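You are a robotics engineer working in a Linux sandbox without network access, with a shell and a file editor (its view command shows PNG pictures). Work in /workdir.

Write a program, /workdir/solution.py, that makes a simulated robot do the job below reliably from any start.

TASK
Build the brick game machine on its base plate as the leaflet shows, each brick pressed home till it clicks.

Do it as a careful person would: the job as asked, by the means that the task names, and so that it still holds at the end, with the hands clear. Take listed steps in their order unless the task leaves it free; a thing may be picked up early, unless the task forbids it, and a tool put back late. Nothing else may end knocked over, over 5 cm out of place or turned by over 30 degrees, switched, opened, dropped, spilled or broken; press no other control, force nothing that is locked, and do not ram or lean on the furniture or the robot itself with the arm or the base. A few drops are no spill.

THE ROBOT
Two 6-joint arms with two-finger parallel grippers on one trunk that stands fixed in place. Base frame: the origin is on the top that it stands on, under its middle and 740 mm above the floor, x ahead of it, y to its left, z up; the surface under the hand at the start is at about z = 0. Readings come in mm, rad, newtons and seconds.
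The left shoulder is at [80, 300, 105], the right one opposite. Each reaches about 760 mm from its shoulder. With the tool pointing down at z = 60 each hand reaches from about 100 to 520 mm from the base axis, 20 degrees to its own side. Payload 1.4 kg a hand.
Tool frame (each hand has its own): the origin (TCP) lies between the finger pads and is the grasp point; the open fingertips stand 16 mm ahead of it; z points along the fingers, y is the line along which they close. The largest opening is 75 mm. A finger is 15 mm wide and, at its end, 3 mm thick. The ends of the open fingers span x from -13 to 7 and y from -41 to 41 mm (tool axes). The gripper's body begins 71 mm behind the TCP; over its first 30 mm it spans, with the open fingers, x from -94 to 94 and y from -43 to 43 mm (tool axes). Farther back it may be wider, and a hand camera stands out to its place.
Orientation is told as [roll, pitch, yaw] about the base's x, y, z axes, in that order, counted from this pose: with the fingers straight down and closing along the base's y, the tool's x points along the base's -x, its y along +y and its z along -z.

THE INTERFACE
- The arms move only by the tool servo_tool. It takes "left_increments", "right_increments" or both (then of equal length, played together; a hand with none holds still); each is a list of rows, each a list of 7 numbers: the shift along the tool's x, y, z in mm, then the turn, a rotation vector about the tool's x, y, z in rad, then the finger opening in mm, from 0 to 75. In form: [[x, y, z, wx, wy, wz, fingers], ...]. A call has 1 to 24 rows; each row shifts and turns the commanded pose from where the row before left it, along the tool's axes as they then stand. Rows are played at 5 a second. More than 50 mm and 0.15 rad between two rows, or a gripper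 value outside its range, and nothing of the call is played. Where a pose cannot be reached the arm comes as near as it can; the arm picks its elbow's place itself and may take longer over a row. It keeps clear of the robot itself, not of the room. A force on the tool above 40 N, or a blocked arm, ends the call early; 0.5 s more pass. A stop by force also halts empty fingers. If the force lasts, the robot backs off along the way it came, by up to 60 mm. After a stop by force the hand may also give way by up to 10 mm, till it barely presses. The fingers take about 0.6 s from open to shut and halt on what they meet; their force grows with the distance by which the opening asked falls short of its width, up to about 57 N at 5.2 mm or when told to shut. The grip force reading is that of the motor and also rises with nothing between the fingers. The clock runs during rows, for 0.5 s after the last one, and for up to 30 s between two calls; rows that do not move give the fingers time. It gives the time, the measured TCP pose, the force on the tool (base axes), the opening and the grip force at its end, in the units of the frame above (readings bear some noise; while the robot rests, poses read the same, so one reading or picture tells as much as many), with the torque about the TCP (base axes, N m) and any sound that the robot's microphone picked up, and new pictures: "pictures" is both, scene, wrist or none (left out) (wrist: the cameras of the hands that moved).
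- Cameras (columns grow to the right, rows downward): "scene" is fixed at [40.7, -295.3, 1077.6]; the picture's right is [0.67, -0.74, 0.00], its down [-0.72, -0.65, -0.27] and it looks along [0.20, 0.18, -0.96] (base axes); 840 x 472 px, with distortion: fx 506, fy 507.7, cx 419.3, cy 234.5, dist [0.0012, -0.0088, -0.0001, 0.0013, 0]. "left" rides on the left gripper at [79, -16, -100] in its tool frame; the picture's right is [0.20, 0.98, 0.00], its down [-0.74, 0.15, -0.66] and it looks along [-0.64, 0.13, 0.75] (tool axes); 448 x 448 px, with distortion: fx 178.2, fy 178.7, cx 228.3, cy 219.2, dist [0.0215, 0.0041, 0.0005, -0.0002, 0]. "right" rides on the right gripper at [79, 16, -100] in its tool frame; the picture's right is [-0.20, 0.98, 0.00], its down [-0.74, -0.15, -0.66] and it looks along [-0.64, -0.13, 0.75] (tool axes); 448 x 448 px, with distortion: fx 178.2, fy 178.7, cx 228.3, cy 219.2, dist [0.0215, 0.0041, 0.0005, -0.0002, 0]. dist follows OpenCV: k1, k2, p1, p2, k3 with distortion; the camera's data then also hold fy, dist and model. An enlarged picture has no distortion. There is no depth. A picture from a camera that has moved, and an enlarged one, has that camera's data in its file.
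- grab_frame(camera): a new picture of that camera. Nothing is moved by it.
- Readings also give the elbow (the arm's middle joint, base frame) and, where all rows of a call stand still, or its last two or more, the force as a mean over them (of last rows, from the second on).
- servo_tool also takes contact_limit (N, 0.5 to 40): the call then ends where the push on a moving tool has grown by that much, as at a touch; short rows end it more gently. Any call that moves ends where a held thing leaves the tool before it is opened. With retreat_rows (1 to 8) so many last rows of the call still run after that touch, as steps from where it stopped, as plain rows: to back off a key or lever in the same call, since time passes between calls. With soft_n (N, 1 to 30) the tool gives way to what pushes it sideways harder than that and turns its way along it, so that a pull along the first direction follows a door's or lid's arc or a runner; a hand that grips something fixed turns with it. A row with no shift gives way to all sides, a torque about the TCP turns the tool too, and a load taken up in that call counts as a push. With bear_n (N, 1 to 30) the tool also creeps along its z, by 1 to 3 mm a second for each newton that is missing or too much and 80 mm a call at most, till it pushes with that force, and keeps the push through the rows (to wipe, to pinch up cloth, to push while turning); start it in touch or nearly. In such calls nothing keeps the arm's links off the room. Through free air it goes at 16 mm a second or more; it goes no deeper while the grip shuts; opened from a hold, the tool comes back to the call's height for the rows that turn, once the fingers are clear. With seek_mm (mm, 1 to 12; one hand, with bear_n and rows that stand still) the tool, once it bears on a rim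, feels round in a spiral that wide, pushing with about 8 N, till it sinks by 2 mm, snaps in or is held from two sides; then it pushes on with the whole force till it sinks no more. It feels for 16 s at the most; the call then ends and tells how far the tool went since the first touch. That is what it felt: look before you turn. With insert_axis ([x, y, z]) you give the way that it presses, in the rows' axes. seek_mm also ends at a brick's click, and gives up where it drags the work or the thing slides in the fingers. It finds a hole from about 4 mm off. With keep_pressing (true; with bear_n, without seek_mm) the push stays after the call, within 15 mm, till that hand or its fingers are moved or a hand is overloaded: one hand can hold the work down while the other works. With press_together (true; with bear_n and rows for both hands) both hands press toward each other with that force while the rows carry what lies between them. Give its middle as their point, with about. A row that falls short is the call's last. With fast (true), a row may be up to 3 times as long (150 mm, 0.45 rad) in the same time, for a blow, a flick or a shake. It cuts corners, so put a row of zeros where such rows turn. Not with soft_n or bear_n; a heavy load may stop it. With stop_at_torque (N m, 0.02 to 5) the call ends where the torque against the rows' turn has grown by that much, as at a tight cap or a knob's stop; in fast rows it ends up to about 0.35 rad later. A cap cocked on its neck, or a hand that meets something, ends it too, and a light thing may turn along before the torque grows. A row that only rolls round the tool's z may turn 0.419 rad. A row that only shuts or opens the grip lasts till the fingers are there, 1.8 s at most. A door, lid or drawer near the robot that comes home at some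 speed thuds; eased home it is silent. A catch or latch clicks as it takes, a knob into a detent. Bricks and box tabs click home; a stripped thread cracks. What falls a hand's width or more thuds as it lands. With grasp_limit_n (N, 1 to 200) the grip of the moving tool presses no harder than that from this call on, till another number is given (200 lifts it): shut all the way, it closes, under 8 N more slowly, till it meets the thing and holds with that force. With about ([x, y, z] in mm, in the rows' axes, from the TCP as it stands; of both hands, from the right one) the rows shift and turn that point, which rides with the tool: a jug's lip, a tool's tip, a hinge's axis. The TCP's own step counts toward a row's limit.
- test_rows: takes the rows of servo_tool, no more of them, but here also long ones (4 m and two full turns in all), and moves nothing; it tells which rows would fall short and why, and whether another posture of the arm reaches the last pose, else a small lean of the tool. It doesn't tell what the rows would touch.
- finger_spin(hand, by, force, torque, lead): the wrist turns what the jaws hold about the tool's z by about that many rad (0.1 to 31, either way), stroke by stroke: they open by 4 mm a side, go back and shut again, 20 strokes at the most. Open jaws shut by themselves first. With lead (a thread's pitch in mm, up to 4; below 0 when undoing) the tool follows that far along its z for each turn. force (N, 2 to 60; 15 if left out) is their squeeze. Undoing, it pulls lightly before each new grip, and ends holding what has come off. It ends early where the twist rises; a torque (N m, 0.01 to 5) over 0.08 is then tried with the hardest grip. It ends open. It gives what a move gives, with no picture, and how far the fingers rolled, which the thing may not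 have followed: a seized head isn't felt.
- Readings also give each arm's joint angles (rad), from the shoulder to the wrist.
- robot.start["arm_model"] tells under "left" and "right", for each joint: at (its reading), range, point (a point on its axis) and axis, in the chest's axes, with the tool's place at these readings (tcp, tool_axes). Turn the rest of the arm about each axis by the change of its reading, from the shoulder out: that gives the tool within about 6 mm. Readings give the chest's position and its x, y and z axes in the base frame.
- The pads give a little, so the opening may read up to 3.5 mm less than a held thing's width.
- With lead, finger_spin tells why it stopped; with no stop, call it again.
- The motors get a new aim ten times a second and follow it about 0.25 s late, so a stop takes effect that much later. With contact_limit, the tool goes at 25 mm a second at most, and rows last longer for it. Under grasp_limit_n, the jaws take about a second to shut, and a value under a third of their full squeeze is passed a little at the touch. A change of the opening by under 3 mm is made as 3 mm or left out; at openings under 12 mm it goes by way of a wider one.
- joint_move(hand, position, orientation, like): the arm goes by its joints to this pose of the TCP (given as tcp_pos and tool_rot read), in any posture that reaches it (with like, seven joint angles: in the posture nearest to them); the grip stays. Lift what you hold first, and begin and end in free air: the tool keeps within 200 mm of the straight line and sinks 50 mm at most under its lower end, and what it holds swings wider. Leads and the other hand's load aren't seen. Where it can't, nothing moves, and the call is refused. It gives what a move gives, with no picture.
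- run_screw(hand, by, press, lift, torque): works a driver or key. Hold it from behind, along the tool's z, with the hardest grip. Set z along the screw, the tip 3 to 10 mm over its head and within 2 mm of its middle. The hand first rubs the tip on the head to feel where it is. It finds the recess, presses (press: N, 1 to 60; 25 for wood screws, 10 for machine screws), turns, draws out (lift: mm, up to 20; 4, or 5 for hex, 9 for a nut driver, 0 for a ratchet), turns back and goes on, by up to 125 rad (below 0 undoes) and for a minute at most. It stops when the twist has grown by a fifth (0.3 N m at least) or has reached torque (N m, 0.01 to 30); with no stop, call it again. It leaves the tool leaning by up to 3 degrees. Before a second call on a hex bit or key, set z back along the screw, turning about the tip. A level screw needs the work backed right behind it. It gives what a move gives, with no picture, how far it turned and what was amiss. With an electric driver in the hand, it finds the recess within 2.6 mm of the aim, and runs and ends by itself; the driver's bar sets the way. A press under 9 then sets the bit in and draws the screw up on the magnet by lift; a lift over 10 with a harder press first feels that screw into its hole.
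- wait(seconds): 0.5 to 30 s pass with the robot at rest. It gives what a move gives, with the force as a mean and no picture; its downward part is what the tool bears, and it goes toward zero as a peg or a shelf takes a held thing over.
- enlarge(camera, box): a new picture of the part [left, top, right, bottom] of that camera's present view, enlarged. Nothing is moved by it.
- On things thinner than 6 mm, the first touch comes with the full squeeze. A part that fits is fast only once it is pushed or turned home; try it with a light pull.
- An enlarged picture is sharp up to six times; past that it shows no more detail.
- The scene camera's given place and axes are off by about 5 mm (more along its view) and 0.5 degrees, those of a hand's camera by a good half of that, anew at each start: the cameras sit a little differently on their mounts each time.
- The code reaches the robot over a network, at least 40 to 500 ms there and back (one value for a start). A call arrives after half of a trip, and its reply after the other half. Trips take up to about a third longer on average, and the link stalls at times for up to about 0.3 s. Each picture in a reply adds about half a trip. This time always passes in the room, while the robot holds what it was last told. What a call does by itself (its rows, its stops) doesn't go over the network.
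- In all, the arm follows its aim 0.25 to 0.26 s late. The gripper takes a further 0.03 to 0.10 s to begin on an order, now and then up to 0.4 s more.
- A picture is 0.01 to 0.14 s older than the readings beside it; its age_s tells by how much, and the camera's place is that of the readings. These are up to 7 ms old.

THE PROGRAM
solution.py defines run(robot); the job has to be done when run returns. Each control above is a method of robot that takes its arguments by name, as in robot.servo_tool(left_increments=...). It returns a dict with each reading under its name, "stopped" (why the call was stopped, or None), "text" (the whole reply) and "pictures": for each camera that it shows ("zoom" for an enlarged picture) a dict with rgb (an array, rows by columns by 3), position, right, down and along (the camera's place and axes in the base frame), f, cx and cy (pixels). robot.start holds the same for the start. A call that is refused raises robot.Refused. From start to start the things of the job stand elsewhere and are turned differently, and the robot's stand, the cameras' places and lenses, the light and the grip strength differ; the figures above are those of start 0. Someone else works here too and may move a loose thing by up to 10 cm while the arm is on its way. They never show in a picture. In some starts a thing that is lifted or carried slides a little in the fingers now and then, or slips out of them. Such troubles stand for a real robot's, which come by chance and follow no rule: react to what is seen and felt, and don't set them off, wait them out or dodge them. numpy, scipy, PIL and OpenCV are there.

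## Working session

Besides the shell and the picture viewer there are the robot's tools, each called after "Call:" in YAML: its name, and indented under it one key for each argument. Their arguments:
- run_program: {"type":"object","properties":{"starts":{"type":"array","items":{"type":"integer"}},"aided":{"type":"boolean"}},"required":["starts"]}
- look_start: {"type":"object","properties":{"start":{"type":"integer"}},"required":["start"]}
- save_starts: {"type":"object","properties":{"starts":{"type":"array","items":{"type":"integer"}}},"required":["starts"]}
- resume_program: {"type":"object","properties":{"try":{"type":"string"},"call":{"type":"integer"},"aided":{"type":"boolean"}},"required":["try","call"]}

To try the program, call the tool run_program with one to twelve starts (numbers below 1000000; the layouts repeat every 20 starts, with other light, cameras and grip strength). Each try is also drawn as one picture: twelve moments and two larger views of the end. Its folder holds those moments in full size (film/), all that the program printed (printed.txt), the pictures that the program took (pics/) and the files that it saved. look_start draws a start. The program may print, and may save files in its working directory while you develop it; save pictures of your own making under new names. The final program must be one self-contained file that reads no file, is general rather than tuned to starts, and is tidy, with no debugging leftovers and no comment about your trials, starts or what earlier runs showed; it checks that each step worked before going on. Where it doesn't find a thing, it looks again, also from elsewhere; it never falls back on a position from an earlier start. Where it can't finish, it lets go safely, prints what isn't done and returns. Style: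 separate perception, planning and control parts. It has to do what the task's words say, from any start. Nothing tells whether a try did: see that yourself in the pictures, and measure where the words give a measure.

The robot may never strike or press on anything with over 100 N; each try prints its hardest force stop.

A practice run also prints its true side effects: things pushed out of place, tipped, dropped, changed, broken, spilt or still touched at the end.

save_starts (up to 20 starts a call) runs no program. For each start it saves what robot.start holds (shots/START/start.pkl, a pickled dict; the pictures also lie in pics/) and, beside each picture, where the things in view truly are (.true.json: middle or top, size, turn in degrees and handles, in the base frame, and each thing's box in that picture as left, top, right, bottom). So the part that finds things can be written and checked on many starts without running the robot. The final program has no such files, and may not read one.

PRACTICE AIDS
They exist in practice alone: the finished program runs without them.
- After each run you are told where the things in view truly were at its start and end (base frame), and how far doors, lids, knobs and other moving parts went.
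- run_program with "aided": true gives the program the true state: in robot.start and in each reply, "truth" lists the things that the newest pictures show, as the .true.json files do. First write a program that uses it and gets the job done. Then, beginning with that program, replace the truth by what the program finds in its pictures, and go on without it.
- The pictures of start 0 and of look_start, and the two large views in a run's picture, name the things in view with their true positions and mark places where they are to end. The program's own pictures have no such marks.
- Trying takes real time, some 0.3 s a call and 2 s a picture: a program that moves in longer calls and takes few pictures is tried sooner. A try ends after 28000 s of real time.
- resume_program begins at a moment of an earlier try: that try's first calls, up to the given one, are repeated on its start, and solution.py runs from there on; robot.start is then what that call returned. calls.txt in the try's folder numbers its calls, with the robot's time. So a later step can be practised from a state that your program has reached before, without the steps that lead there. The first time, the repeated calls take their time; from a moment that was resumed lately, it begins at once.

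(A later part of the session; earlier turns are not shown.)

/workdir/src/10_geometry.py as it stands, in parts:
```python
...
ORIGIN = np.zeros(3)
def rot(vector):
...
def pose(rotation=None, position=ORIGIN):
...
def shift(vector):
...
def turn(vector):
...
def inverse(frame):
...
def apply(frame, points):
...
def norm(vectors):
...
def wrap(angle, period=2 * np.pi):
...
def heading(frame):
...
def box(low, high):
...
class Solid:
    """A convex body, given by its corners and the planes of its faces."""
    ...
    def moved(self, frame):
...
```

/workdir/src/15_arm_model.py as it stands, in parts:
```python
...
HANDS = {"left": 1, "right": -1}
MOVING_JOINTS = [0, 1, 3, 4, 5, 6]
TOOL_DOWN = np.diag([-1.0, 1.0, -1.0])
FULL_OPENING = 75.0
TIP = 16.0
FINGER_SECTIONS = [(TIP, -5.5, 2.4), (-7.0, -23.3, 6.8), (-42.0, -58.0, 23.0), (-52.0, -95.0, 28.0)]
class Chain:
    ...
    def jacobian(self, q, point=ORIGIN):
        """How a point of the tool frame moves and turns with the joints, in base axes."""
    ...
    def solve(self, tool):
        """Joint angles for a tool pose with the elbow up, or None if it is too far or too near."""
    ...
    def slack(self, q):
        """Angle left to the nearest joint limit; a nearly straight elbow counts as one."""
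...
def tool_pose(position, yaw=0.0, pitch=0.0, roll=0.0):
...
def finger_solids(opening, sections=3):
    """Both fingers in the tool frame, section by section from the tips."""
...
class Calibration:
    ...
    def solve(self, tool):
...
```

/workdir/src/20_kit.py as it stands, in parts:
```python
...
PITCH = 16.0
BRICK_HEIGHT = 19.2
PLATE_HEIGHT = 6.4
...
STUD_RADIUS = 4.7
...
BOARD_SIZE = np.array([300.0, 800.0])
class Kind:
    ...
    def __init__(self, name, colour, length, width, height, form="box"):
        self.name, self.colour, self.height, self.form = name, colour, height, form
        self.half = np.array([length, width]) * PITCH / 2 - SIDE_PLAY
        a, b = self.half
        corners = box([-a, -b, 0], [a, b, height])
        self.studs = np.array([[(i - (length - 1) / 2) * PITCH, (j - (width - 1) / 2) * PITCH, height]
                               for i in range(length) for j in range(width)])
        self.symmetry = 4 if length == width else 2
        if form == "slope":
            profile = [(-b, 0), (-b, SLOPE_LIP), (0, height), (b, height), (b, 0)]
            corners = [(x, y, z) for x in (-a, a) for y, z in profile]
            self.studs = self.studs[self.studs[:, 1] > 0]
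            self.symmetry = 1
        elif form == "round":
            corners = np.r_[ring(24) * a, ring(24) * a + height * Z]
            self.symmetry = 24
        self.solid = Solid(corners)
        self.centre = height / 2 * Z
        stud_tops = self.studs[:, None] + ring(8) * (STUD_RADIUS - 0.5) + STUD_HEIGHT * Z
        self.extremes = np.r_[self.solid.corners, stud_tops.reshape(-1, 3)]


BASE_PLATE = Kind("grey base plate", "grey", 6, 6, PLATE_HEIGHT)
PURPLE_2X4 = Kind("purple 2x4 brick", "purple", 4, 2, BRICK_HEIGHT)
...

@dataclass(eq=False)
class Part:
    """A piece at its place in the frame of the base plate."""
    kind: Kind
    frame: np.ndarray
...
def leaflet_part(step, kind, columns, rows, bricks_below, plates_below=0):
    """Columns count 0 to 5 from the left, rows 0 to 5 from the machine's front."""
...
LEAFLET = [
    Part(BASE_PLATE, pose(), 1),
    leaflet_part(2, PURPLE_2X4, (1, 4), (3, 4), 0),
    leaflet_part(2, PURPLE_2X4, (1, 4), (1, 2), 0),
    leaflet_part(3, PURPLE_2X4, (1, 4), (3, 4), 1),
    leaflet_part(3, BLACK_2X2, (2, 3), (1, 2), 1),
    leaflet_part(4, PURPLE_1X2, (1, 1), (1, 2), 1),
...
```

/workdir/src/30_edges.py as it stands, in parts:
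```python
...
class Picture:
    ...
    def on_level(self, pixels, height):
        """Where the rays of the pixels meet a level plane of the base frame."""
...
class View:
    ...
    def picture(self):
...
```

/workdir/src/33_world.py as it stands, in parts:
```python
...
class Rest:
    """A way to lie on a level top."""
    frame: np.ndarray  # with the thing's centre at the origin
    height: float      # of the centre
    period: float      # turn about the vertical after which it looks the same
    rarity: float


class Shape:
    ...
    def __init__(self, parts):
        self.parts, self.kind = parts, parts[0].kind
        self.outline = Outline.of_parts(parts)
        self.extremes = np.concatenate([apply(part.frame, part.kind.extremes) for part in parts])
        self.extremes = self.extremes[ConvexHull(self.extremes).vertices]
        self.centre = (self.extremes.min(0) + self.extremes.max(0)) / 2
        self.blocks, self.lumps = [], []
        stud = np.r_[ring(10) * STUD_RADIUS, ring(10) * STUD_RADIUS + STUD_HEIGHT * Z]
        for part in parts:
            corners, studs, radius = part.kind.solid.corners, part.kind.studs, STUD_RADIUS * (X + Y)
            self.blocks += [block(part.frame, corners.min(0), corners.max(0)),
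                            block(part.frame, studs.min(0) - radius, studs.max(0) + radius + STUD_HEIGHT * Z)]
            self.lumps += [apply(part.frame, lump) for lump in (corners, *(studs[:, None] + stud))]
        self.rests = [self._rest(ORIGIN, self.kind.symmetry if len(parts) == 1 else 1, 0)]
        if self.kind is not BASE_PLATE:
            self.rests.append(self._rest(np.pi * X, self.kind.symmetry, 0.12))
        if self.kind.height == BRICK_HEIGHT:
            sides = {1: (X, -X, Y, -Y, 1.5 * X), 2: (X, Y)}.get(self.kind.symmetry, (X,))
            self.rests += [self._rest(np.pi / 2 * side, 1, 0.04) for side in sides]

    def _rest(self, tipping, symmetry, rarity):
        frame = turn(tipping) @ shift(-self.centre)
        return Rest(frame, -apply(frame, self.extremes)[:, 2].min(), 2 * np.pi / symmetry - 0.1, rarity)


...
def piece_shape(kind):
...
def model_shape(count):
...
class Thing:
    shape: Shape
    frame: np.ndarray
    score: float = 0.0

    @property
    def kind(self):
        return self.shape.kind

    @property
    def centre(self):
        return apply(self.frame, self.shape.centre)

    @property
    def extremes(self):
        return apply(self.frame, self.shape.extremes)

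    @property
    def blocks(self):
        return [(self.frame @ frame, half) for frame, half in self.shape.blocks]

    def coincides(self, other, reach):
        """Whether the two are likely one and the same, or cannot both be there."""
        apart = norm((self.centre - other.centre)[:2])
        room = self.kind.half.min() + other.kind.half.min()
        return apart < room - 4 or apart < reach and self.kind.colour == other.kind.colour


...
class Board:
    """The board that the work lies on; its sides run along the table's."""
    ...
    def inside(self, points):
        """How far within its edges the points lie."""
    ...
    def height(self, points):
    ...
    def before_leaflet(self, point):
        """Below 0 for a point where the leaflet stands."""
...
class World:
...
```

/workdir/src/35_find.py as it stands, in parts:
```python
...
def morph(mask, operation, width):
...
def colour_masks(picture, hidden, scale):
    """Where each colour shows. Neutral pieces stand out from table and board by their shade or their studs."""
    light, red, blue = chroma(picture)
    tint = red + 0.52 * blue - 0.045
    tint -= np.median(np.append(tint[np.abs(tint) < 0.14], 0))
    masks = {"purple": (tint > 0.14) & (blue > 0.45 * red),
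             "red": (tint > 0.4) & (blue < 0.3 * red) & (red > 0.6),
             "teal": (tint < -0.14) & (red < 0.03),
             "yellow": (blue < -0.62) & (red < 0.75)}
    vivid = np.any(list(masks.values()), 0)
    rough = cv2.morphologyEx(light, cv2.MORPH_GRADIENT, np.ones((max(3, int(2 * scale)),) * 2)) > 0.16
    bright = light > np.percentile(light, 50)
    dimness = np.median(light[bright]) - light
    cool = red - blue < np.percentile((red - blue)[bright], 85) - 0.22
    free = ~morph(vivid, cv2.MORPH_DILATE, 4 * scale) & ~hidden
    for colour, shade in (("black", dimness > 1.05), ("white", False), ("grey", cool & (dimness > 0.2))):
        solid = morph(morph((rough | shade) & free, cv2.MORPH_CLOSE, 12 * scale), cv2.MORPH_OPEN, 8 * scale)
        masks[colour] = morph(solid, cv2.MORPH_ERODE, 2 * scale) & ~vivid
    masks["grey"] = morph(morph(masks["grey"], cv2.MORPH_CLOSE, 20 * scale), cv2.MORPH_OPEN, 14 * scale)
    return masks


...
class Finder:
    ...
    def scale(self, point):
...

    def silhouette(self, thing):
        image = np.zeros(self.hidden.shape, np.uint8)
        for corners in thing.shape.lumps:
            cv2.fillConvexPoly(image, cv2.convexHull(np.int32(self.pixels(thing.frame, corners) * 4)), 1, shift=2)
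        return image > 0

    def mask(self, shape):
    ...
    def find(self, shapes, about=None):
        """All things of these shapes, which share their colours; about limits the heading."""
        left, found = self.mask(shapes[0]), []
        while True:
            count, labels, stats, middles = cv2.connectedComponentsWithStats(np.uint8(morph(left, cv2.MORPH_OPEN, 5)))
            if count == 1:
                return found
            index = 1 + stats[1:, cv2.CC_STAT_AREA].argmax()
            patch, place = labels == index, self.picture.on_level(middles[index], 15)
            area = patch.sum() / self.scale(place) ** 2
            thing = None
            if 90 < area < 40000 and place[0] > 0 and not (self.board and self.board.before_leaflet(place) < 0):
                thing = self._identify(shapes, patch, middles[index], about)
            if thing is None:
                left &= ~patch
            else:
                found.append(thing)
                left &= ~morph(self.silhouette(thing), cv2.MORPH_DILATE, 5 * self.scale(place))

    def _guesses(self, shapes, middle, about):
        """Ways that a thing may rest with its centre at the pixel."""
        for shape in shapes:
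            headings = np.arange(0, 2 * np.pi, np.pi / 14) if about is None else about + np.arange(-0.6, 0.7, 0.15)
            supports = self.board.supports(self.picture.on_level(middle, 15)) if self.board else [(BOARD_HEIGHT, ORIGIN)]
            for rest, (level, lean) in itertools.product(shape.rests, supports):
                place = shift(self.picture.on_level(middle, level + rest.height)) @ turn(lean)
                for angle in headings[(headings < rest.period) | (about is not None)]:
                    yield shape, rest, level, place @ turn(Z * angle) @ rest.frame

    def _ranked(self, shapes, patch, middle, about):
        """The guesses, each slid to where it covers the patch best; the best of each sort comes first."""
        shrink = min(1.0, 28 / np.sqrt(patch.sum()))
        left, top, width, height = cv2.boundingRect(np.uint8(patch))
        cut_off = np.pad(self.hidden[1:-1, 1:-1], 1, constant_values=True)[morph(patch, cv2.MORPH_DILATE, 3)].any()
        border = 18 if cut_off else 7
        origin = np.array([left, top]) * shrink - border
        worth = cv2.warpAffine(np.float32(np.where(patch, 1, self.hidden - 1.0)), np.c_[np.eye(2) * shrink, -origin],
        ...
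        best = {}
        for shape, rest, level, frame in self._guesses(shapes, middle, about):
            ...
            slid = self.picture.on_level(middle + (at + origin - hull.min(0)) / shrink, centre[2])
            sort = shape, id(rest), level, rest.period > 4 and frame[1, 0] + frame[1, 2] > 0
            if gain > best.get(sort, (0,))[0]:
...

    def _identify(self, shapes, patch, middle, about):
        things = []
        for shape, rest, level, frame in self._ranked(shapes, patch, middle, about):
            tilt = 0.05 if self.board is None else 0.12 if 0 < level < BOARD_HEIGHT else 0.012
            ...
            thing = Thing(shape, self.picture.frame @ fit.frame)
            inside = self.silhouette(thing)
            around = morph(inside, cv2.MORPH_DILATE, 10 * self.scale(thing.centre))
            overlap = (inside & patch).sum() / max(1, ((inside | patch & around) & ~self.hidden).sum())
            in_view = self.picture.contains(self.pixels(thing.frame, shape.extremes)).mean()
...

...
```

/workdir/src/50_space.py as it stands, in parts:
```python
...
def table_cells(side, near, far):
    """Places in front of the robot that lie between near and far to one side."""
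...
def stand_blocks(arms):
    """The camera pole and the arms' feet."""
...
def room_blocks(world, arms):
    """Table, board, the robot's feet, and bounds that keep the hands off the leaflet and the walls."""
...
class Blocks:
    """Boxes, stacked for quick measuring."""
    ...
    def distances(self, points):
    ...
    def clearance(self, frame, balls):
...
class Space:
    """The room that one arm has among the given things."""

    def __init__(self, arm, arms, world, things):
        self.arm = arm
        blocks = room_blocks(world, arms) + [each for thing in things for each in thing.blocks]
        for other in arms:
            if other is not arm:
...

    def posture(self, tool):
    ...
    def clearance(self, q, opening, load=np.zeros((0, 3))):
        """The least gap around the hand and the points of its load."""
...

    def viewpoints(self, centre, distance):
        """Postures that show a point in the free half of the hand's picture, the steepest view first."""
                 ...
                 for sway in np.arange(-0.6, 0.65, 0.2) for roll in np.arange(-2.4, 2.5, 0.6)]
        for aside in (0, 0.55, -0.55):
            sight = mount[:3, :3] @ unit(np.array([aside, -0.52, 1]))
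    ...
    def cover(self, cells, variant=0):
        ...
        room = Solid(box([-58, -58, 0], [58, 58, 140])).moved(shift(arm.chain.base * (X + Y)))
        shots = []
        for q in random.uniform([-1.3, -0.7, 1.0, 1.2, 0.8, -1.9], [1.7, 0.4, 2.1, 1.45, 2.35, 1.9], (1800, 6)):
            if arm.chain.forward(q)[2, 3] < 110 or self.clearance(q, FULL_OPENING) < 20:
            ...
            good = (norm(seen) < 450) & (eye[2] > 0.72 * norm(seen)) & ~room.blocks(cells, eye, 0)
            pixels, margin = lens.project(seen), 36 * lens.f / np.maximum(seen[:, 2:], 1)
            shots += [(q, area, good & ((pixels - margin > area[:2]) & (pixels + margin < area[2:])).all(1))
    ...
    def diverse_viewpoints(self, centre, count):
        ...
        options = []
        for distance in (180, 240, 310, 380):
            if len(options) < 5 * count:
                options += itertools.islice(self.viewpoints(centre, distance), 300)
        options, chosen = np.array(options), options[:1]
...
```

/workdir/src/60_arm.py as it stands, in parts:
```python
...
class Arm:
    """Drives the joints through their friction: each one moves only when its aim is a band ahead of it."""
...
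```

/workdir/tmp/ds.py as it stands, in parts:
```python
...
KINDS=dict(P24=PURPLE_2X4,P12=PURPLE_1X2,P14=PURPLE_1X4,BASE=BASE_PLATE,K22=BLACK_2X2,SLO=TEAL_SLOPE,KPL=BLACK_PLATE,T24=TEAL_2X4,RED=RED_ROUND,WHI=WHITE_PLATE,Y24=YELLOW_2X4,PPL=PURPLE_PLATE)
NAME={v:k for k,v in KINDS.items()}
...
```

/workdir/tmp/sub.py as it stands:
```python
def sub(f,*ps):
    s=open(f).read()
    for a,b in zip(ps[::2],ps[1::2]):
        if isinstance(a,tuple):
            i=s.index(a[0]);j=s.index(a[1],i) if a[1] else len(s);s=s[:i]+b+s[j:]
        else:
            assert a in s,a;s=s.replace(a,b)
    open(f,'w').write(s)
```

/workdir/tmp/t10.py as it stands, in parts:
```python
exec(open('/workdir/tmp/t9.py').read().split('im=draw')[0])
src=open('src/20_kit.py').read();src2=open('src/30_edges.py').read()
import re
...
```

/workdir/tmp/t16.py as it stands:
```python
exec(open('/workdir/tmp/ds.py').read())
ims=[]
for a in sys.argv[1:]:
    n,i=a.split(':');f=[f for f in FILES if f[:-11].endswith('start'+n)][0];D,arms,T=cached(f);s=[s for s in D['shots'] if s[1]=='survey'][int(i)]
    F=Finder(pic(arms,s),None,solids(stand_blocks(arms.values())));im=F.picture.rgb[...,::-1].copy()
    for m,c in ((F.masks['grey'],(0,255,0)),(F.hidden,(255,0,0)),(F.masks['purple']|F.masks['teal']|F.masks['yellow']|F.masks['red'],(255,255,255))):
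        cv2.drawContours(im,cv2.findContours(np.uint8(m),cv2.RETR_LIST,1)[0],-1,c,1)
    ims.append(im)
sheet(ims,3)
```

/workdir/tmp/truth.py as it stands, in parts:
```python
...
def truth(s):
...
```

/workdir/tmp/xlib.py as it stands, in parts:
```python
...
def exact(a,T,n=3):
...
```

View /workdir/tmp/a.png

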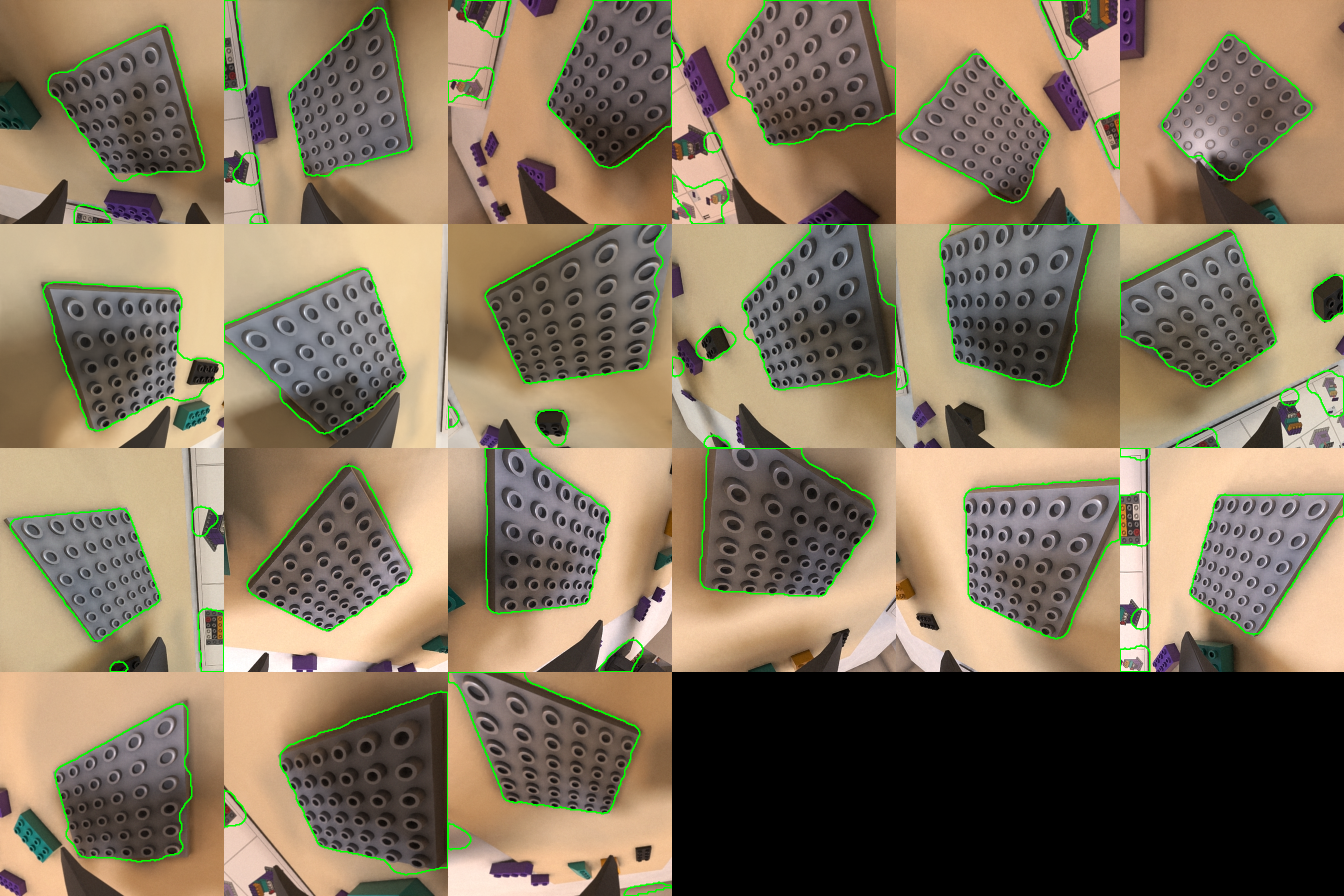

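```bash
cd /workdir && python3 - <<'E'
exec(open('tmp/sub.py').read())
sub('src/35_find.py','stats, middles =','stats, _ =',('            patch, place = labels','            thing = None'),'''            patch = labels == index
            spots = self.picture.on_level(np.argwhere(patch)[:, ::-1], 15)
            areas = apply(self.to_camera, spots)[:, 2] ** 3 / self.picture.f ** 2 / self.picture.frame[2, 3]
            area, place = areas.sum(), areas @ spots / areas.sum()
''','middles[index], about)','self.pixels(pose(), place), about)','90 < area < 40000','110 < area < 60000',
('            headings = np.arange','            supports ='),'','''                for angle in headings[(headings < rest.period) | (about is not None)]:''','''                for angle in rest.headings if about is None else about + np.arange(-0.7, 0.75, 0.1):''','rest.period > 4 and','rest.headings[-1] > 4 and')
sub('src/33_world.py','    period: float      # turn about the vertical after which it looks the same\n','    headings: list     # turns about the vertical in which it looks different\n',
'        return Rest(frame, -apply(frame, self.extremes)[:, 2].min(), 2 * np.pi / symmetry - 0.1, rarity)','''        headings = np.linspace(0, 2 * np.pi / symmetry, {1: 28, 2: 14, 4: 12}.get(symmetry, 1), endpoint=False)
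        return Rest(frame, -apply(frame, self.extremes)[:, 2].min(), headings, rarity)''')
sub('src/50_space.py','def viewpoints(self, centre, distance):','def viewpoints(self, centre, distance, asides=(0, 0.55, -0.55)):','for aside in (0, 0.55, -0.55):','for aside in asides:','(180, 240, 310, 380)','(200, 260, 320, 380)','self.viewpoints(centre, distance), 300','self.viewpoints(centre, distance, (-0.2, 0.2)), 300',
'''            pixels, margin = lens''','''            for finger in fingers:
                good &= ~finger.blocks(seen, ORIGIN, 12)
            pixels, margin = lens''','''        shots = []
''','''        fingers = [solid.moved(inverse(arm.calibration.mount)) for solid in finger_solids(FULL_OPENING, 2)]
        shots = []
''')
E
python3 tmp/t19.py | cut -c1-60;  python3 tmp/t16.py 30:5 34:16 20:12
```

```text
[]
[array([0.69, 0.34, 0.34, 1.  , 9.  ])]
[array([0.77, 0.63, 0.75, 0.81, 9.  ])]
[ 399.7 -211.8    9. ] [381.0, -220.0, 14.0] [array([-26.73,
[array([0.69, 0.62, 0.71, 1.  , 9.  ])]
[array([0.77, 0.81, 0.85, 0.5 , 9.  ]), array([0.79, 0.39, 0
[380.13  73.39   9.  ] [383.0, 57.0, 14.0] [array([-49.2 ,  
[array([0.75, 0.72, 0.81, 0.75, 9.  ]), array([0.78, 0.51, 0
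[array([0.8 , 0.69, 0.71, 0.75, 9.  ]), array([0.65, 0.7 , 0
[ 346.31 -160.95    9.  ] [349.0, -151.0, 14.0] [array([ 28.
```

View /workdir/tmp/a.png

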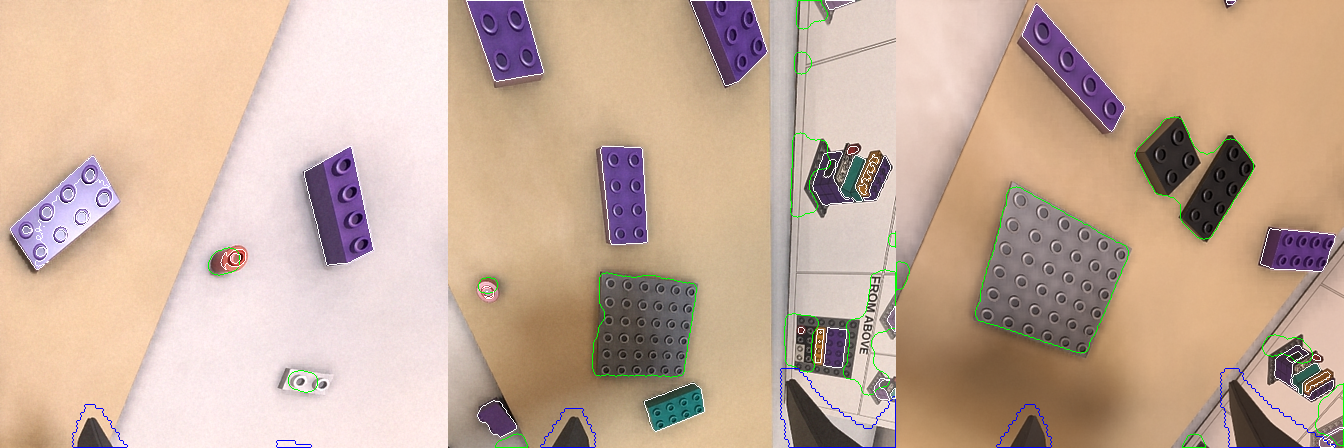

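```bash
cd /workdir && python3 - <<'E'
exec(open('tmp/sub.py').read())
sub('src/35_find.py',('    masks = {"purple"','    vivid ='),'''    yellow = (blue < -0.62) & (red < 0.75)
    rosy = (tint > 0.13) & ~morph(yellow, cv2.MORPH_DILATE, 2 * scale)
    purple = morph(morph(rosy & (blue > 0.45 * red), cv2.MORPH_OPEN, 3), cv2.MORPH_DILATE, 30 * scale)
    purple &= rosy & ((red < 0.75) | (blue > 0.45 * red))
    masks = {"purple": purple, "red": rosy & ~purple, "teal": (tint < -0.13) & (red < 0.05), "yellow": yellow}
    masks = {colour: morph(morph(mask, cv2.MORPH_OPEN, 3), cv2.MORPH_CLOSE, 6 * scale) for colour, mask in masks.items()}
''',('            spots = self','            if thing is None'),'''            thing = self._identify(shapes, patch, about)
            if thing and self.silhouette(thing).sum() < 0.7 * patch.sum():
                thing = self._identify(shapes, patch & self.silhouette(thing, 5), about) or thing
''','morph(self.silhouette(thing), cv2.MORPH_DILATE, 5 * self.scale(place))','self.silhouette(thing, 2.5)',
'def silhouette(self, thing):','def silhouette(self, thing, margin=0):','        return image > 0\n','        return morph(image, cv2.MORPH_DILATE, 2 * margin * self.scale(thing.centre)) if margin else image > 0\n',
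'''    def _identify(self, shapes, patch, middle, about):
        things = []
''','''    def _identify(self, shapes, patch, about):
        spots = self.picture.on_level(np.argwhere(patch)[:, ::-1], 15)
        areas = apply(self.to_camera, spots)[:, 2] ** 3 / self.picture.f ** 2 / self.picture.frame[2, 3]
        place = areas @ spots / areas.sum()
        if not 110 < areas.sum() < 60000 or place[0] < 0 or self.board and self.board.before_leaflet(place) < 0:
            return None
        things = []
''','in self._ranked(shapes, patch, middle, about)','in self._ranked(shapes, patch, self.pixels(pose(), place), about)',
'''            inside = self.silhouette(thing)
            around = morph(inside, cv2.MORPH_DILATE, 10 * self.scale(thing.centre))
''','''            inside, around = self.silhouette(thing), self.silhouette(thing, 5)
''')
E
time python3 tmp/t14.py 0 2 6 8 11 12; python3 tmp/t15.py
```

```text
16 49s [(0.9, 14), (0.88, 10), (0.85, 11), 11] [ 4. -0.] [ 178.5 -469.5] 14 [(0.79, 'RED'), (0.83, 'P14')] err 9 MISS [('P14', [131.0, 103.0, 12.0])] [3 P12 [448. 218.  18.] t1 0.63 [0.91 0.72 0.76 0.75 9.  ] true P24 t0]
20 53s [(0.93, 8), (0.75, 7), (0.73, 4), 11] [-6.  3.] [ 217.5 -613.5] 17 [(0.2, 'P12'), (0.78, 'RED')] err 27 MISS [] [6 P24 [208. 147.  39.] t93 0.60 [0.93 0.85 0.85 0.66 9.  ] true P24 t25]
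26 47s [(0.73, 17), (0.67, 32), (0.54, 8), 12] [-10.  -4.] [ 163.5 -526.5] 15 [(0.71, 'RED'), (0.79, 'KPL')] err 18 MISS [] [4 P12 [267.  71.  20.] t1 0.76 [0.87 0.63 0.78 1.   9.  ] true P24 t0] [1 P12 [358. 228.  21.] t0 0.71 [0.75 0.64 0.82 1.   9.  ] true P24 t0]
30 52s [(0.81, 30), (0.79, 19), (0.74, 24), 10] [ -3. -11.] [ 220.5 -526.5] 16 [(0.77, 'KPL'), (0.82, 'WHI')] err 17 MISS [] [15 P12 [432. -37.  21.] t1 0.63 [0.86 0.8  0.84 0.69 9.  ]]
34 46s [(0.86, 4), (0.81, 5), (0.77, 5), 11] [-6. -0.] [ 226.5 -625.5] 16 [(0.74, 'P12'), (0.75, 'RED')] err 9 MISS [] [5 P12 [318.  20.  17.] t1 0.78 [0.85 0.69 0.84 1.   9.  ] true P24 t0]
37 49s [(0.79, 13), (0.78, 12), 11] [-2.  2.] [ 223.5 -613.5] 15 [(0.72, 'RED'), (0.81, 'P24')] err 7 MISS []
real	2m34.984s
user	4m51.351s
sys	0m3.087s
```

```bash
cd /workdir
python3 - <<'E'
exec(open('tmp/sub.py').read())
sub('src/35_find.py','''        cut_off = np.pad(self.hidden[1:-1, 1:-1], 1, constant_values=True)[morph(patch, cv2.MORPH_DILATE, 3)].any()
        border = 18 if cut_off else 7
''','''        border = 30 if self._cut_off(patch) else 7
''','''    def _guesses(''','''    def _cut_off(self, patch):
        return np.pad(self.hidden[1:-1, 1:-1], 1, constant_values=True)[morph(patch, cv2.MORPH_DILATE, 3)].any()

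    def _guesses(''','''about) or thing
''','''about) or thing
                thing.score -= 0.15 * self._cut_off(patch)
''')
sub('src/33_world.py',('        apart = norm((self.centre','\n\n@dataclass\nclass Board'),'''        overlap, _ = cv2.intersectConvexConvex(self.footprint, other.footprint)
        if overlap > 0.4 * min(cv2.contourArea(self.footprint), cv2.contourArea(other.footprint)):
            return True
        return self.kind.look == other.kind.look and norm((self.centre - other.centre)[:2]) < reach
''','''    @property
    def blocks(self):''','''    @property
    def footprint(self):
        return cv2.convexHull(np.float32(self.extremes[:, :2]))

    @property
    def blocks(self):''')
sub('src/20_kit.py','''        self.half =''','''        self.look = colour, length, width, form
        self.half =''')
sub('src/50_space.py',('    def __init__(self, arm, arms, world, things)','        for other in arms'),'''    def __init__(self, arm, arms, world, things, margin=0.0):
        self.arm = arm
        blocks = room_blocks(world, arms) + [each for thing in things for each in thing.blocks]
        blocks = [(frame, half + margin * (1 - np.abs(frame[2, :3]))) for frame, half in blocks]
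''','among the given things."""','among the given things, which are widened by a margin."""')
E
cat > src/55_grasps.py <<'E'


# =============================================================================
# Planning: grasps, and the way of each piece from the table to its place
# =============================================================================

STANDOFF = 42.0
HARDEST_PRESS = 34.0
SET_DOWN_COST = 6.0


@dataclass(eq=False)
class Grasp:
    tool: np.ndarray  # in the piece's frame
    width: float
    facing: int       # the side of the piece that the camera is on
    pitch: float      # lean of the tool about the line along which the fingers close
    on_studs: bool = False

    @property
    def opening(self):
        """For the approach. A grasp of the studs begins with the fingertips on the piece's top."""
        return self.width + 4.4 if self.on_studs else min(FULL_OPENING, self.width + 14)

    @property
    def release(self):
        return self.width + (2.5 if self.on_studs else 6)


def facings(kind):
    """Index, yaw and gripped width for each side that a piece can be taken from."""
    count = 16 if kind.form == "round" else 4
    for index in range(count):
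        if index % 2 or kind.form != "slope":
            yield index, 2 * np.pi * index / count, 2 * kind.half[1 - index % 2]


def tip_corners(tool):
    return apply(tool, [(x, 0, TIP) for x in (FINGER_SECTIONS[0][1], 6.5)])


def engaged_studs(part):
    """The studs that the part is pressed onto, in its own frame."""
    studs = apply(inverse(part.frame), np.concatenate([apply(other.frame, other.kind.studs) for other in LEAFLET]))
    return studs[(np.abs(studs) < [*part.kind.half, 1]).all(1)]


@functools.cache
def building_grasps(part):
    """Grasps from above whose pads lie over the middle of the studs that take the part."""
    kind, load = part.kind, engaged_studs(part).mean(0)
    grasps = []
    for (facing, yaw, width), pitch in itertools.product(facings(kind), np.arange(-0.9, 0.5, 0.15)):
        holds = [(width, 5, 8.5, False) if kind.height == BRICK_HEIGHT else (width, 2, 1.0, False)]
        if len(kind.studs) == 2 and facing % 2 and abs(pitch) < 0.35:
            holds.append((PITCH + 2 * STUD_RADIUS, 1.5, kind.height + 0.6, True))
        for gripped, pad, lowest, on_studs in holds:
            tool = tool_pose(load, yaw, pitch) @ shift([-0.5, 0, pad - TIP])
            tool[2, 3] += lowest - tip_corners(tool)[:, 2].min()
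            grasps.append(Grasp(tool, gripped, facing, pitch, on_studs))
    return grasps


@functools.cache
def moving_grasps(kind):
    """Grasps from all around, with the fingertips short of the faces that the piece may lie on."""
    inner = Solid(box([*-kind.half, 0], [*kind.half, kind.height])).planes
    inner[:, 3] += np.where(np.abs(inner[:, 2]) > 0.5, 1.0 if kind.height == PLATE_HEIGHT else 6.0, 4.0)
    grasps = []
    for (facing, yaw, width), pitch in itertools.product(facings(kind), np.radians(np.arange(-180, 180, 10))):
        tool = tool_pose(kind.centre, yaw, pitch) @ shift([-0.5, 0, 4 - TIP])
        ahead = inner[inner[:, :3] @ tool[:3, 2] > 0.3]
        excess = (tip_corners(tool) @ ahead[:, :3].T + ahead[:, 3]) / (ahead[:, :3] @ tool[:3, 2])
        grasps.append(Grasp(tool @ shift(-Z * max(0, excess.max())), width, facing, pitch))
    return grasps


def equal_poses(kind, frame):
    count = min(kind.symmetry, 16)
    return [frame @ turn(Z * 2 * np.pi * index / count) for index in range(count)]


def pressing_aim(chain, q, point, force):
    """The joint aims that make a point of the tool press straight down."""
    return q - chain.jacobian(q, point)[2] * force / JOINT_STIFFNESS


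@dataclass
class Move:
    """Take a piece, then build it in or, if a spot is given, set it down there."""
    cost: float
    piece: Thing
    arm: object
    grasp: Grasp
    spot: np.ndarray = None


class Planner:
    """Plans for one part of the leaflet in the world as it now stands."""

    def __init__(self, arms, world, part, handicaps):
        self.arms, self.world, self.part, self.kind, self.handicaps = arms, world, part, part.kind, handicaps
        self.exact = {arm: Space(arm, arms, world, world.things) for arm in arms}
        self.building_cost = functools.cache(self._building_cost)

    def seat(self, arm, tool_in_piece, release):
        """Cost and pose of the best of the equal ways to seat a piece that is held like this."""
        space, load = self.exact[arm], engaged_studs(self.part).mean(0)
        best = np.inf, None
        for target in equal_poses(self.kind, self.part.frame):
            tool = self.world.model.frame @ target @ tool_in_piece
            point = apply(inverse(target @ tool_in_piece) @ self.part.frame, load)
            off_load = norm((apply(tool, point) - apply(tool, (TIP - 4) * Z))[:2])
            q = space.posture(tool)
            if off_load > 6.5 or q is None or space.posture(shift(30 * Z) @ tool) is None:
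                continue
            aim = pressing_aim(arm.chain, q, point, HARDEST_PRESS)
            gap = space.clearance(q, release)
            if arm.chain.slack(aim) > 0.03 and gap > 0:
                cost = (norm(arm.chain.jacobian(q, point)[2, 3:]) / 60) ** 2 + 2 / (1 + gap) + off_load / 4
                best = min(best, (cost + 0.15 / arm.chain.slack(q), target), key=lambda option: option[0])
        return best

    def _building_cost(self, arm, grasp):
        return self.seat(arm, grasp.tool, grasp.release)[0] + 3 * grasp.on_studs + (grasp.width > 40)

    def _holds(self, spaces, frame, grasps):
        """The cost of each arm and grasp that can take a piece lying at this pose."""
        costs = {}
        for space, grasp in itertools.product(spaces, grasps):
            tool = frame @ grasp.tool
            if tool[2, 2] > -0.5 or abs(tool[2, 1]) > 0.47 or grasp.on_studs and frame[2, 2] < 0.995:
                continue
            if self.kind.form == "round" and abs(tool[2, 1]) > 0.2:
                continue
            q, above = space.posture(tool), space.posture(shift(STANDOFF * Z) @ tool)
            if q is None or above is None or space.clearance(q, grasp.opening) < -3:
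                continue
            gap = space.clearance(space.arm.calibration.solve(shift(3 * Z) @ tool), grasp.opening)
            if gap > 0.5 and space.clearance(above, grasp.opening) > 3:
                costs[space.arm, grasp] = (4 * (1 + tool[2, 2]) + 6 / (1 + gap) + 0.1 / space.arm.chain.slack(q)
                                           + self.handicaps[space.arm, grasp])
        return costs

    def _direct(self, spaces, piece):
        holds = self._holds(spaces, piece.frame, building_grasps(self.part))
        moves = [Move(cost + self.building_cost(*hold), piece, *hold) for hold, cost in holds.items()]
        return min(moves, key=lambda move: move.cost, default=Move(np.inf, piece, None, None))

    def free_places(self, piece):
        """Level places with room around them: one that both arms reach, and one before each arm."""
        things = [thing for thing in self.world.things if thing is not piece]
        places = np.concatenate([table_cells(side, 0, 380) for side in HANDS.values()])
        places[:, 2] = self.world.board.height(places)
        places = places[(np.abs(self.world.board.inside(places)) > 52) & (places[:, 0] < self.world.board.high[0])]
        room = Blocks([each for thing in things for each in thing.blocks] + stand_blocks(self.arms)).distances(places)
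        merit = np.minimum(room, 85) + 0.4 * np.minimum(norm(places - self.world.model.frame[:3, 3]), 190)
        strain = [0.3 * np.maximum(np.abs(norm(places - arm.chain.base) - 340) - 60, 0) for arm in self.arms]
        return places[sorted({(merit - each).argmax() for each in (np.max(strain, 0), *strain)})]

    def _by_way_of_table(self, spaces, piece, limit):
        """The first move of the cheapest series that sets the piece down, up to three times, until it can be built in."""
        def link(source, target):
            options = [(cost + other_cost + 20 * wrap(grasp.pitch - other.pitch) ** 2, arm, grasp)
                       for (arm, grasp), cost in source.items() for (other_arm, other), other_cost in target.items()
                       if arm is other_arm and grasp.facing == other.facing and abs(wrap(grasp.pitch - other.pitch)) < 0.36]
            return min(options, key=lambda option: option[0], default=(np.inf, None, None))

        def spots(rests):
            return [shift(place + rest.height * Z) @ turn(Z * angle) @ rest.frame for place in places
                    for rest in rests for angle in np.arange(12) * np.pi / 6]

        def first_move(holds, goals):
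            moves = [Move(cost + to_go + SET_DOWN_COST, piece, arm, grasp, spot)
                     for to_go, spot, there in goals for cost, arm, grasp in [link(holds, there)]]
            return min(moves, key=lambda move: move.cost, default=Move(np.inf, piece, None, None))

        places, grasps = self.free_places(piece), moving_grasps(self.kind)
        start = self._holds(spaces, piece.frame, grasps)
        goals = [(self._direct(spaces, Thing(piece.shape, spot)).cost, spot) for spot in spots(piece.shape.rests[:1])]
        goals = [(cost, spot, self._holds(spaces, spot, grasps)) for cost, spot in goals if cost < limit]
        best = first_move(start, goals)
        if start and best.cost == limit == np.inf:
            stops = [(spot, self._holds(spaces, spot, grasps)) for spot in spots(piece.shape.all_rests)]
            for _ in range(2):
                if best.cost == np.inf:
                    goals = [(first_move(holds, goals).cost, spot, holds) for spot, holds in stops]
                    best = first_move(start, goals)
        return best

    def next_move(self):
        """The best move with any of the pieces of the part's kind, or None."""
        spaces = {piece: [Space(arm, self.arms, self.world, [t for t in self.world.things if t is not piece], 2.0)
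                          for arm in self.arms] for piece in self.world.pieces if piece.kind is self.kind}
        moves = sorted((self._direct(spaces[piece], piece) for piece in spaces), key=lambda move: move.cost)
        for move in moves:
            if move.cost > SET_DOWN_COST + 7:
                detour = self._by_way_of_table(spaces[move.piece], move.piece, move.cost - SET_DOWN_COST)
                move = min(move, detour, key=lambda option: option.cost)
            if move.cost < np.inf:
                return move
        return None


def best_heading(arms, world):
    """The base plate's pose, of its four equal ones, in which the parts are easiest to seat."""
    def effort(frame):
        total = 0
        for count, part in enumerate(LEAFLET[1:], 1):
            planner = Planner(arms, World(world.board, Thing(model_shape(count), frame)), part, None)
            grasps = [grasp for grasp in building_grasps(part) if grasp.facing < 4 and -0.7 < grasp.pitch < 0.2]
            costs = [min(planner.building_cost(arm, grasp) for grasp in grasps) for arm in arms]
            total += min(*costs, 100) + 0.3 * min(max(costs), 10)
        return total - 8 * frame[0, 1]

    return min(equal_poses(BASE_PLATE, world.model.frame), key=effort)
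E
python3 - <<'E'
exec(open('tmp/sub.py').read())
sub('src/15_arm_model.py','TOOL_DOWN =','JOINT_STIFFNESS = np.array([80, 80, 80, 10, 10, 10]) * 1e3\nTOOL_DOWN =')
sub('src/33_world.py',('        if self.kind.height == BRICK_HEIGHT:','    def _rest'),'''        self.all_rests = list(self.rests)
        if self.kind.height == BRICK_HEIGHT:
            sides = [self._rest(np.pi / 2 * side, 1, 0.04) for side in (X, Y, -X, -Y, 1.5 * X)]
            self.rests += sides[:{1: 5, 2: 2}.get(self.kind.symmetry, 1)]
            self.all_rests += sides[:4]

''')
sub('src/20_kit.py','''    leaflet_part(2, PURPLE_2X4, (1, 4), (3, 4), 0),
    leaflet_part(2, PURPLE_2X4, (1, 4), (1, 2), 0),
''','''    leaflet_part(2, PURPLE_2X4, (1, 4), (1, 2), 0),
    leaflet_part(2, PURPLE_2X4, (1, 4), (3, 4), 0),
''')
E
cat > tmp/t20.py <<'E'
exec(open('/workdir/tmp/ds.py').read())
from multiprocessing import Pool
def world(s):
    T=[dict(t,k=SHORT[t['name']]) for t in truth(s)];b=[t for t in T if t['k']=='BASE'][0]
    # board from which pieces stand on it
    best=max(((x,y) for x in range(160,240,3) for y in np.arange(-440,-360,5)+b['centre'][1]),key=lambda c:sum((min(0,d) if t['foot_top_z'][0]>7 else -abs(d+5)*.3 if 3<t['tilt']<50 else min(0,-d-10)) for t in T if t['k']!='BRD' for d in [Board(np.array(c),np.array(c)+BOARD_SIZE).inside(np.array(t['centre']))]))
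    w=World(Board(np.array(best),np.array(best)+BOARD_SIZE),Thing(model_shape(1),pose(rot(Z*np.radians(b['yaw'])),[*b['centre'][:2],9])))
    for t in T:
        if t['k'] in('BASE','BRD'):continue
        sh=piece_shape(KINDS[t['k']]);c=np.array(t['centre']);R=turn(Z*np.radians(t['yaw']+(90 if t['k']=='SLO' or t['k']=='RED' else 0)))
        if t['tilt']>50:R=R@turn(X*np.pi/2*(1 if s%2 else -1))
        elif t['tilt']>3:R=turn(np.array([-Y,X,Y,-X])[np.r_[c[:2]-w.board.low,w.board.high-c[:2]].argmin()]*np.radians(t['tilt']))@R
        w.pieces.append(Thing(sh,shift(c)@R@shift(-sh.centre)))
    return w
def one(s):
    class R: start=pickle.load(open(f'/workdir/shots/{s}/start.pkl','rb'))
    arms=[Arm(R,h) for h in HANDS];w=world(s);t0=time.time();w.model.frame=best_heading(arms,w);o=f'{s} y{np.degrees(heading(w.model.frame))+90:.0f} {time.time()-t0:.0f}s '
    for n,part in enumerate(LEAFLET[1:],1):
        w.model.shape=model_shape(n)
        if not any(p.kind is part.kind for p in w.pieces):continue
        for i in range(4):
            m=Planner(arms,w,part,collections.Counter()).next_move()
            if m is None:o+=f'!!{NAME[part.kind]}{n}';break
            if m.spot is None:w.pieces.remove(m.piece);o+=f'{m.arm.hand[0]}{m.cost:.0f}';break
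            o+=m.arm.hand[0].upper()+'>';m.piece.frame=m.spot
        o+=' '
    return o+f'{time.time()-t0:.0f}s'
if __name__=='__main__':print(*Pool(2).map(one,[int(a) for a in sys.argv[1:]] or range(20),1),sep='\n')
E
time python3 tmp/t20.py
```

```text
0 y10 6s r2 r3 r4 r1 r5 r3 L>r3 r2 r3 r3 r5 R>R>r2 r2 R>r3 r3 64s
1 y28 5s r2 r3 r2 r2 r5 r7 r4 L>r3 r2 r3 R>r3 r5 r3 R>r3 r3 18s
2 y2 5s r2 l4 r2 r2 r5 r5 l3 l5 r5 r3 r4 r5 r2 r2 r7 9s
3 y2 5s l2 l3 l2 l8 l5 r5 l4 L>r3 r3 r3 r5 L>l5 l2 r2 r5 15s
4 y11 5s r2 r4 l8 r3 r8 !!P126 L>r2 L>r3 r2 r3 r5 r5 r2 r2 R>r3 22s
5 y15 5s l1 l2 l2 l7 l5 l6 l2 L>l2 r4 l3 l4 l1 r4 r6 R>l3 23s
6 y2 5s r2 r3 l3 r1 r5 l3 L>r3 R>r3 r4 r4 L>r5 R>r2 r2 r3 r7 37s
7 y18 5s l2 l4 l3 l2 l5 r6 L>l2 L>l3 r4 l3 l4 l5 l2 l2 R>l4 31s
8 y-34 5s r2 r3 l4 r2 r5 r5 l3 l10 r4 L>r3 r4 r5 r2 r2 r2 13s
9 y39 6s l2 l3 l2 l2 l5 r5 r3 l10 R>r3 r3 R>r4 r5 r2 r3 r4 13s
10 y-16 4s r2 r4 l6 l3 R>r5 l4 !!P248 r2 r3 r4 r5 r2 r2 r2 r4 22s
11 y-4 5s l2 l3 l2 l2 r6 R>R>r5 l2 l5 r3 l3 R>r4 R>r5 r2 r3 R>r3 31s
12 y1 5s r2 l3 r2 r2 r5 r5 r3 l8 r3 l4 R>r3 r5 r2 r2 !!P1416 24s
13 y-32 4s l2 l3 l4 l2 R>l5 R>r5 l6 L>l3 R>l3 l3 R>l4 L>l5 l2 l3 R>l4 28s
14 y-18 4s r2 r2 r2 r2 r5 R>L>r5 r3 r4 R>r3 r3 r4 !!WHI12 r2 r3 R>r3 65s
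15 y4 5s l2 l3 l2 l2 r6 R>l5 l3 L>l3 R>l3 R>l3 r4 l5 l3 r3 L>l3 40s
16 y-21 6s l2 l3 l4 r2 R>r5 R>r5 l7 L>r3 r3 r4 r4 L>r5 L>l2 r2 !!P1416 86s
17 y-20 4s r2 r4 r8 r1 r5 r5 L>r2 L>r3 r3 r3 R>r3 r5 L>r2 r2 r3 60s
18 y15 7s l1 l3 l2 l2 r5 L>l5 l2 L>l2 r3 l3 r6 r2 r3 R>r3 27s
19 y-22 5s l2 l4 l2 l2 l5 r6 l2 l6 r4 l3 r4 l5 l2 r2 r8 8s
real	5m20.825s
user	10m31.579s
sys	0m0.849s
```

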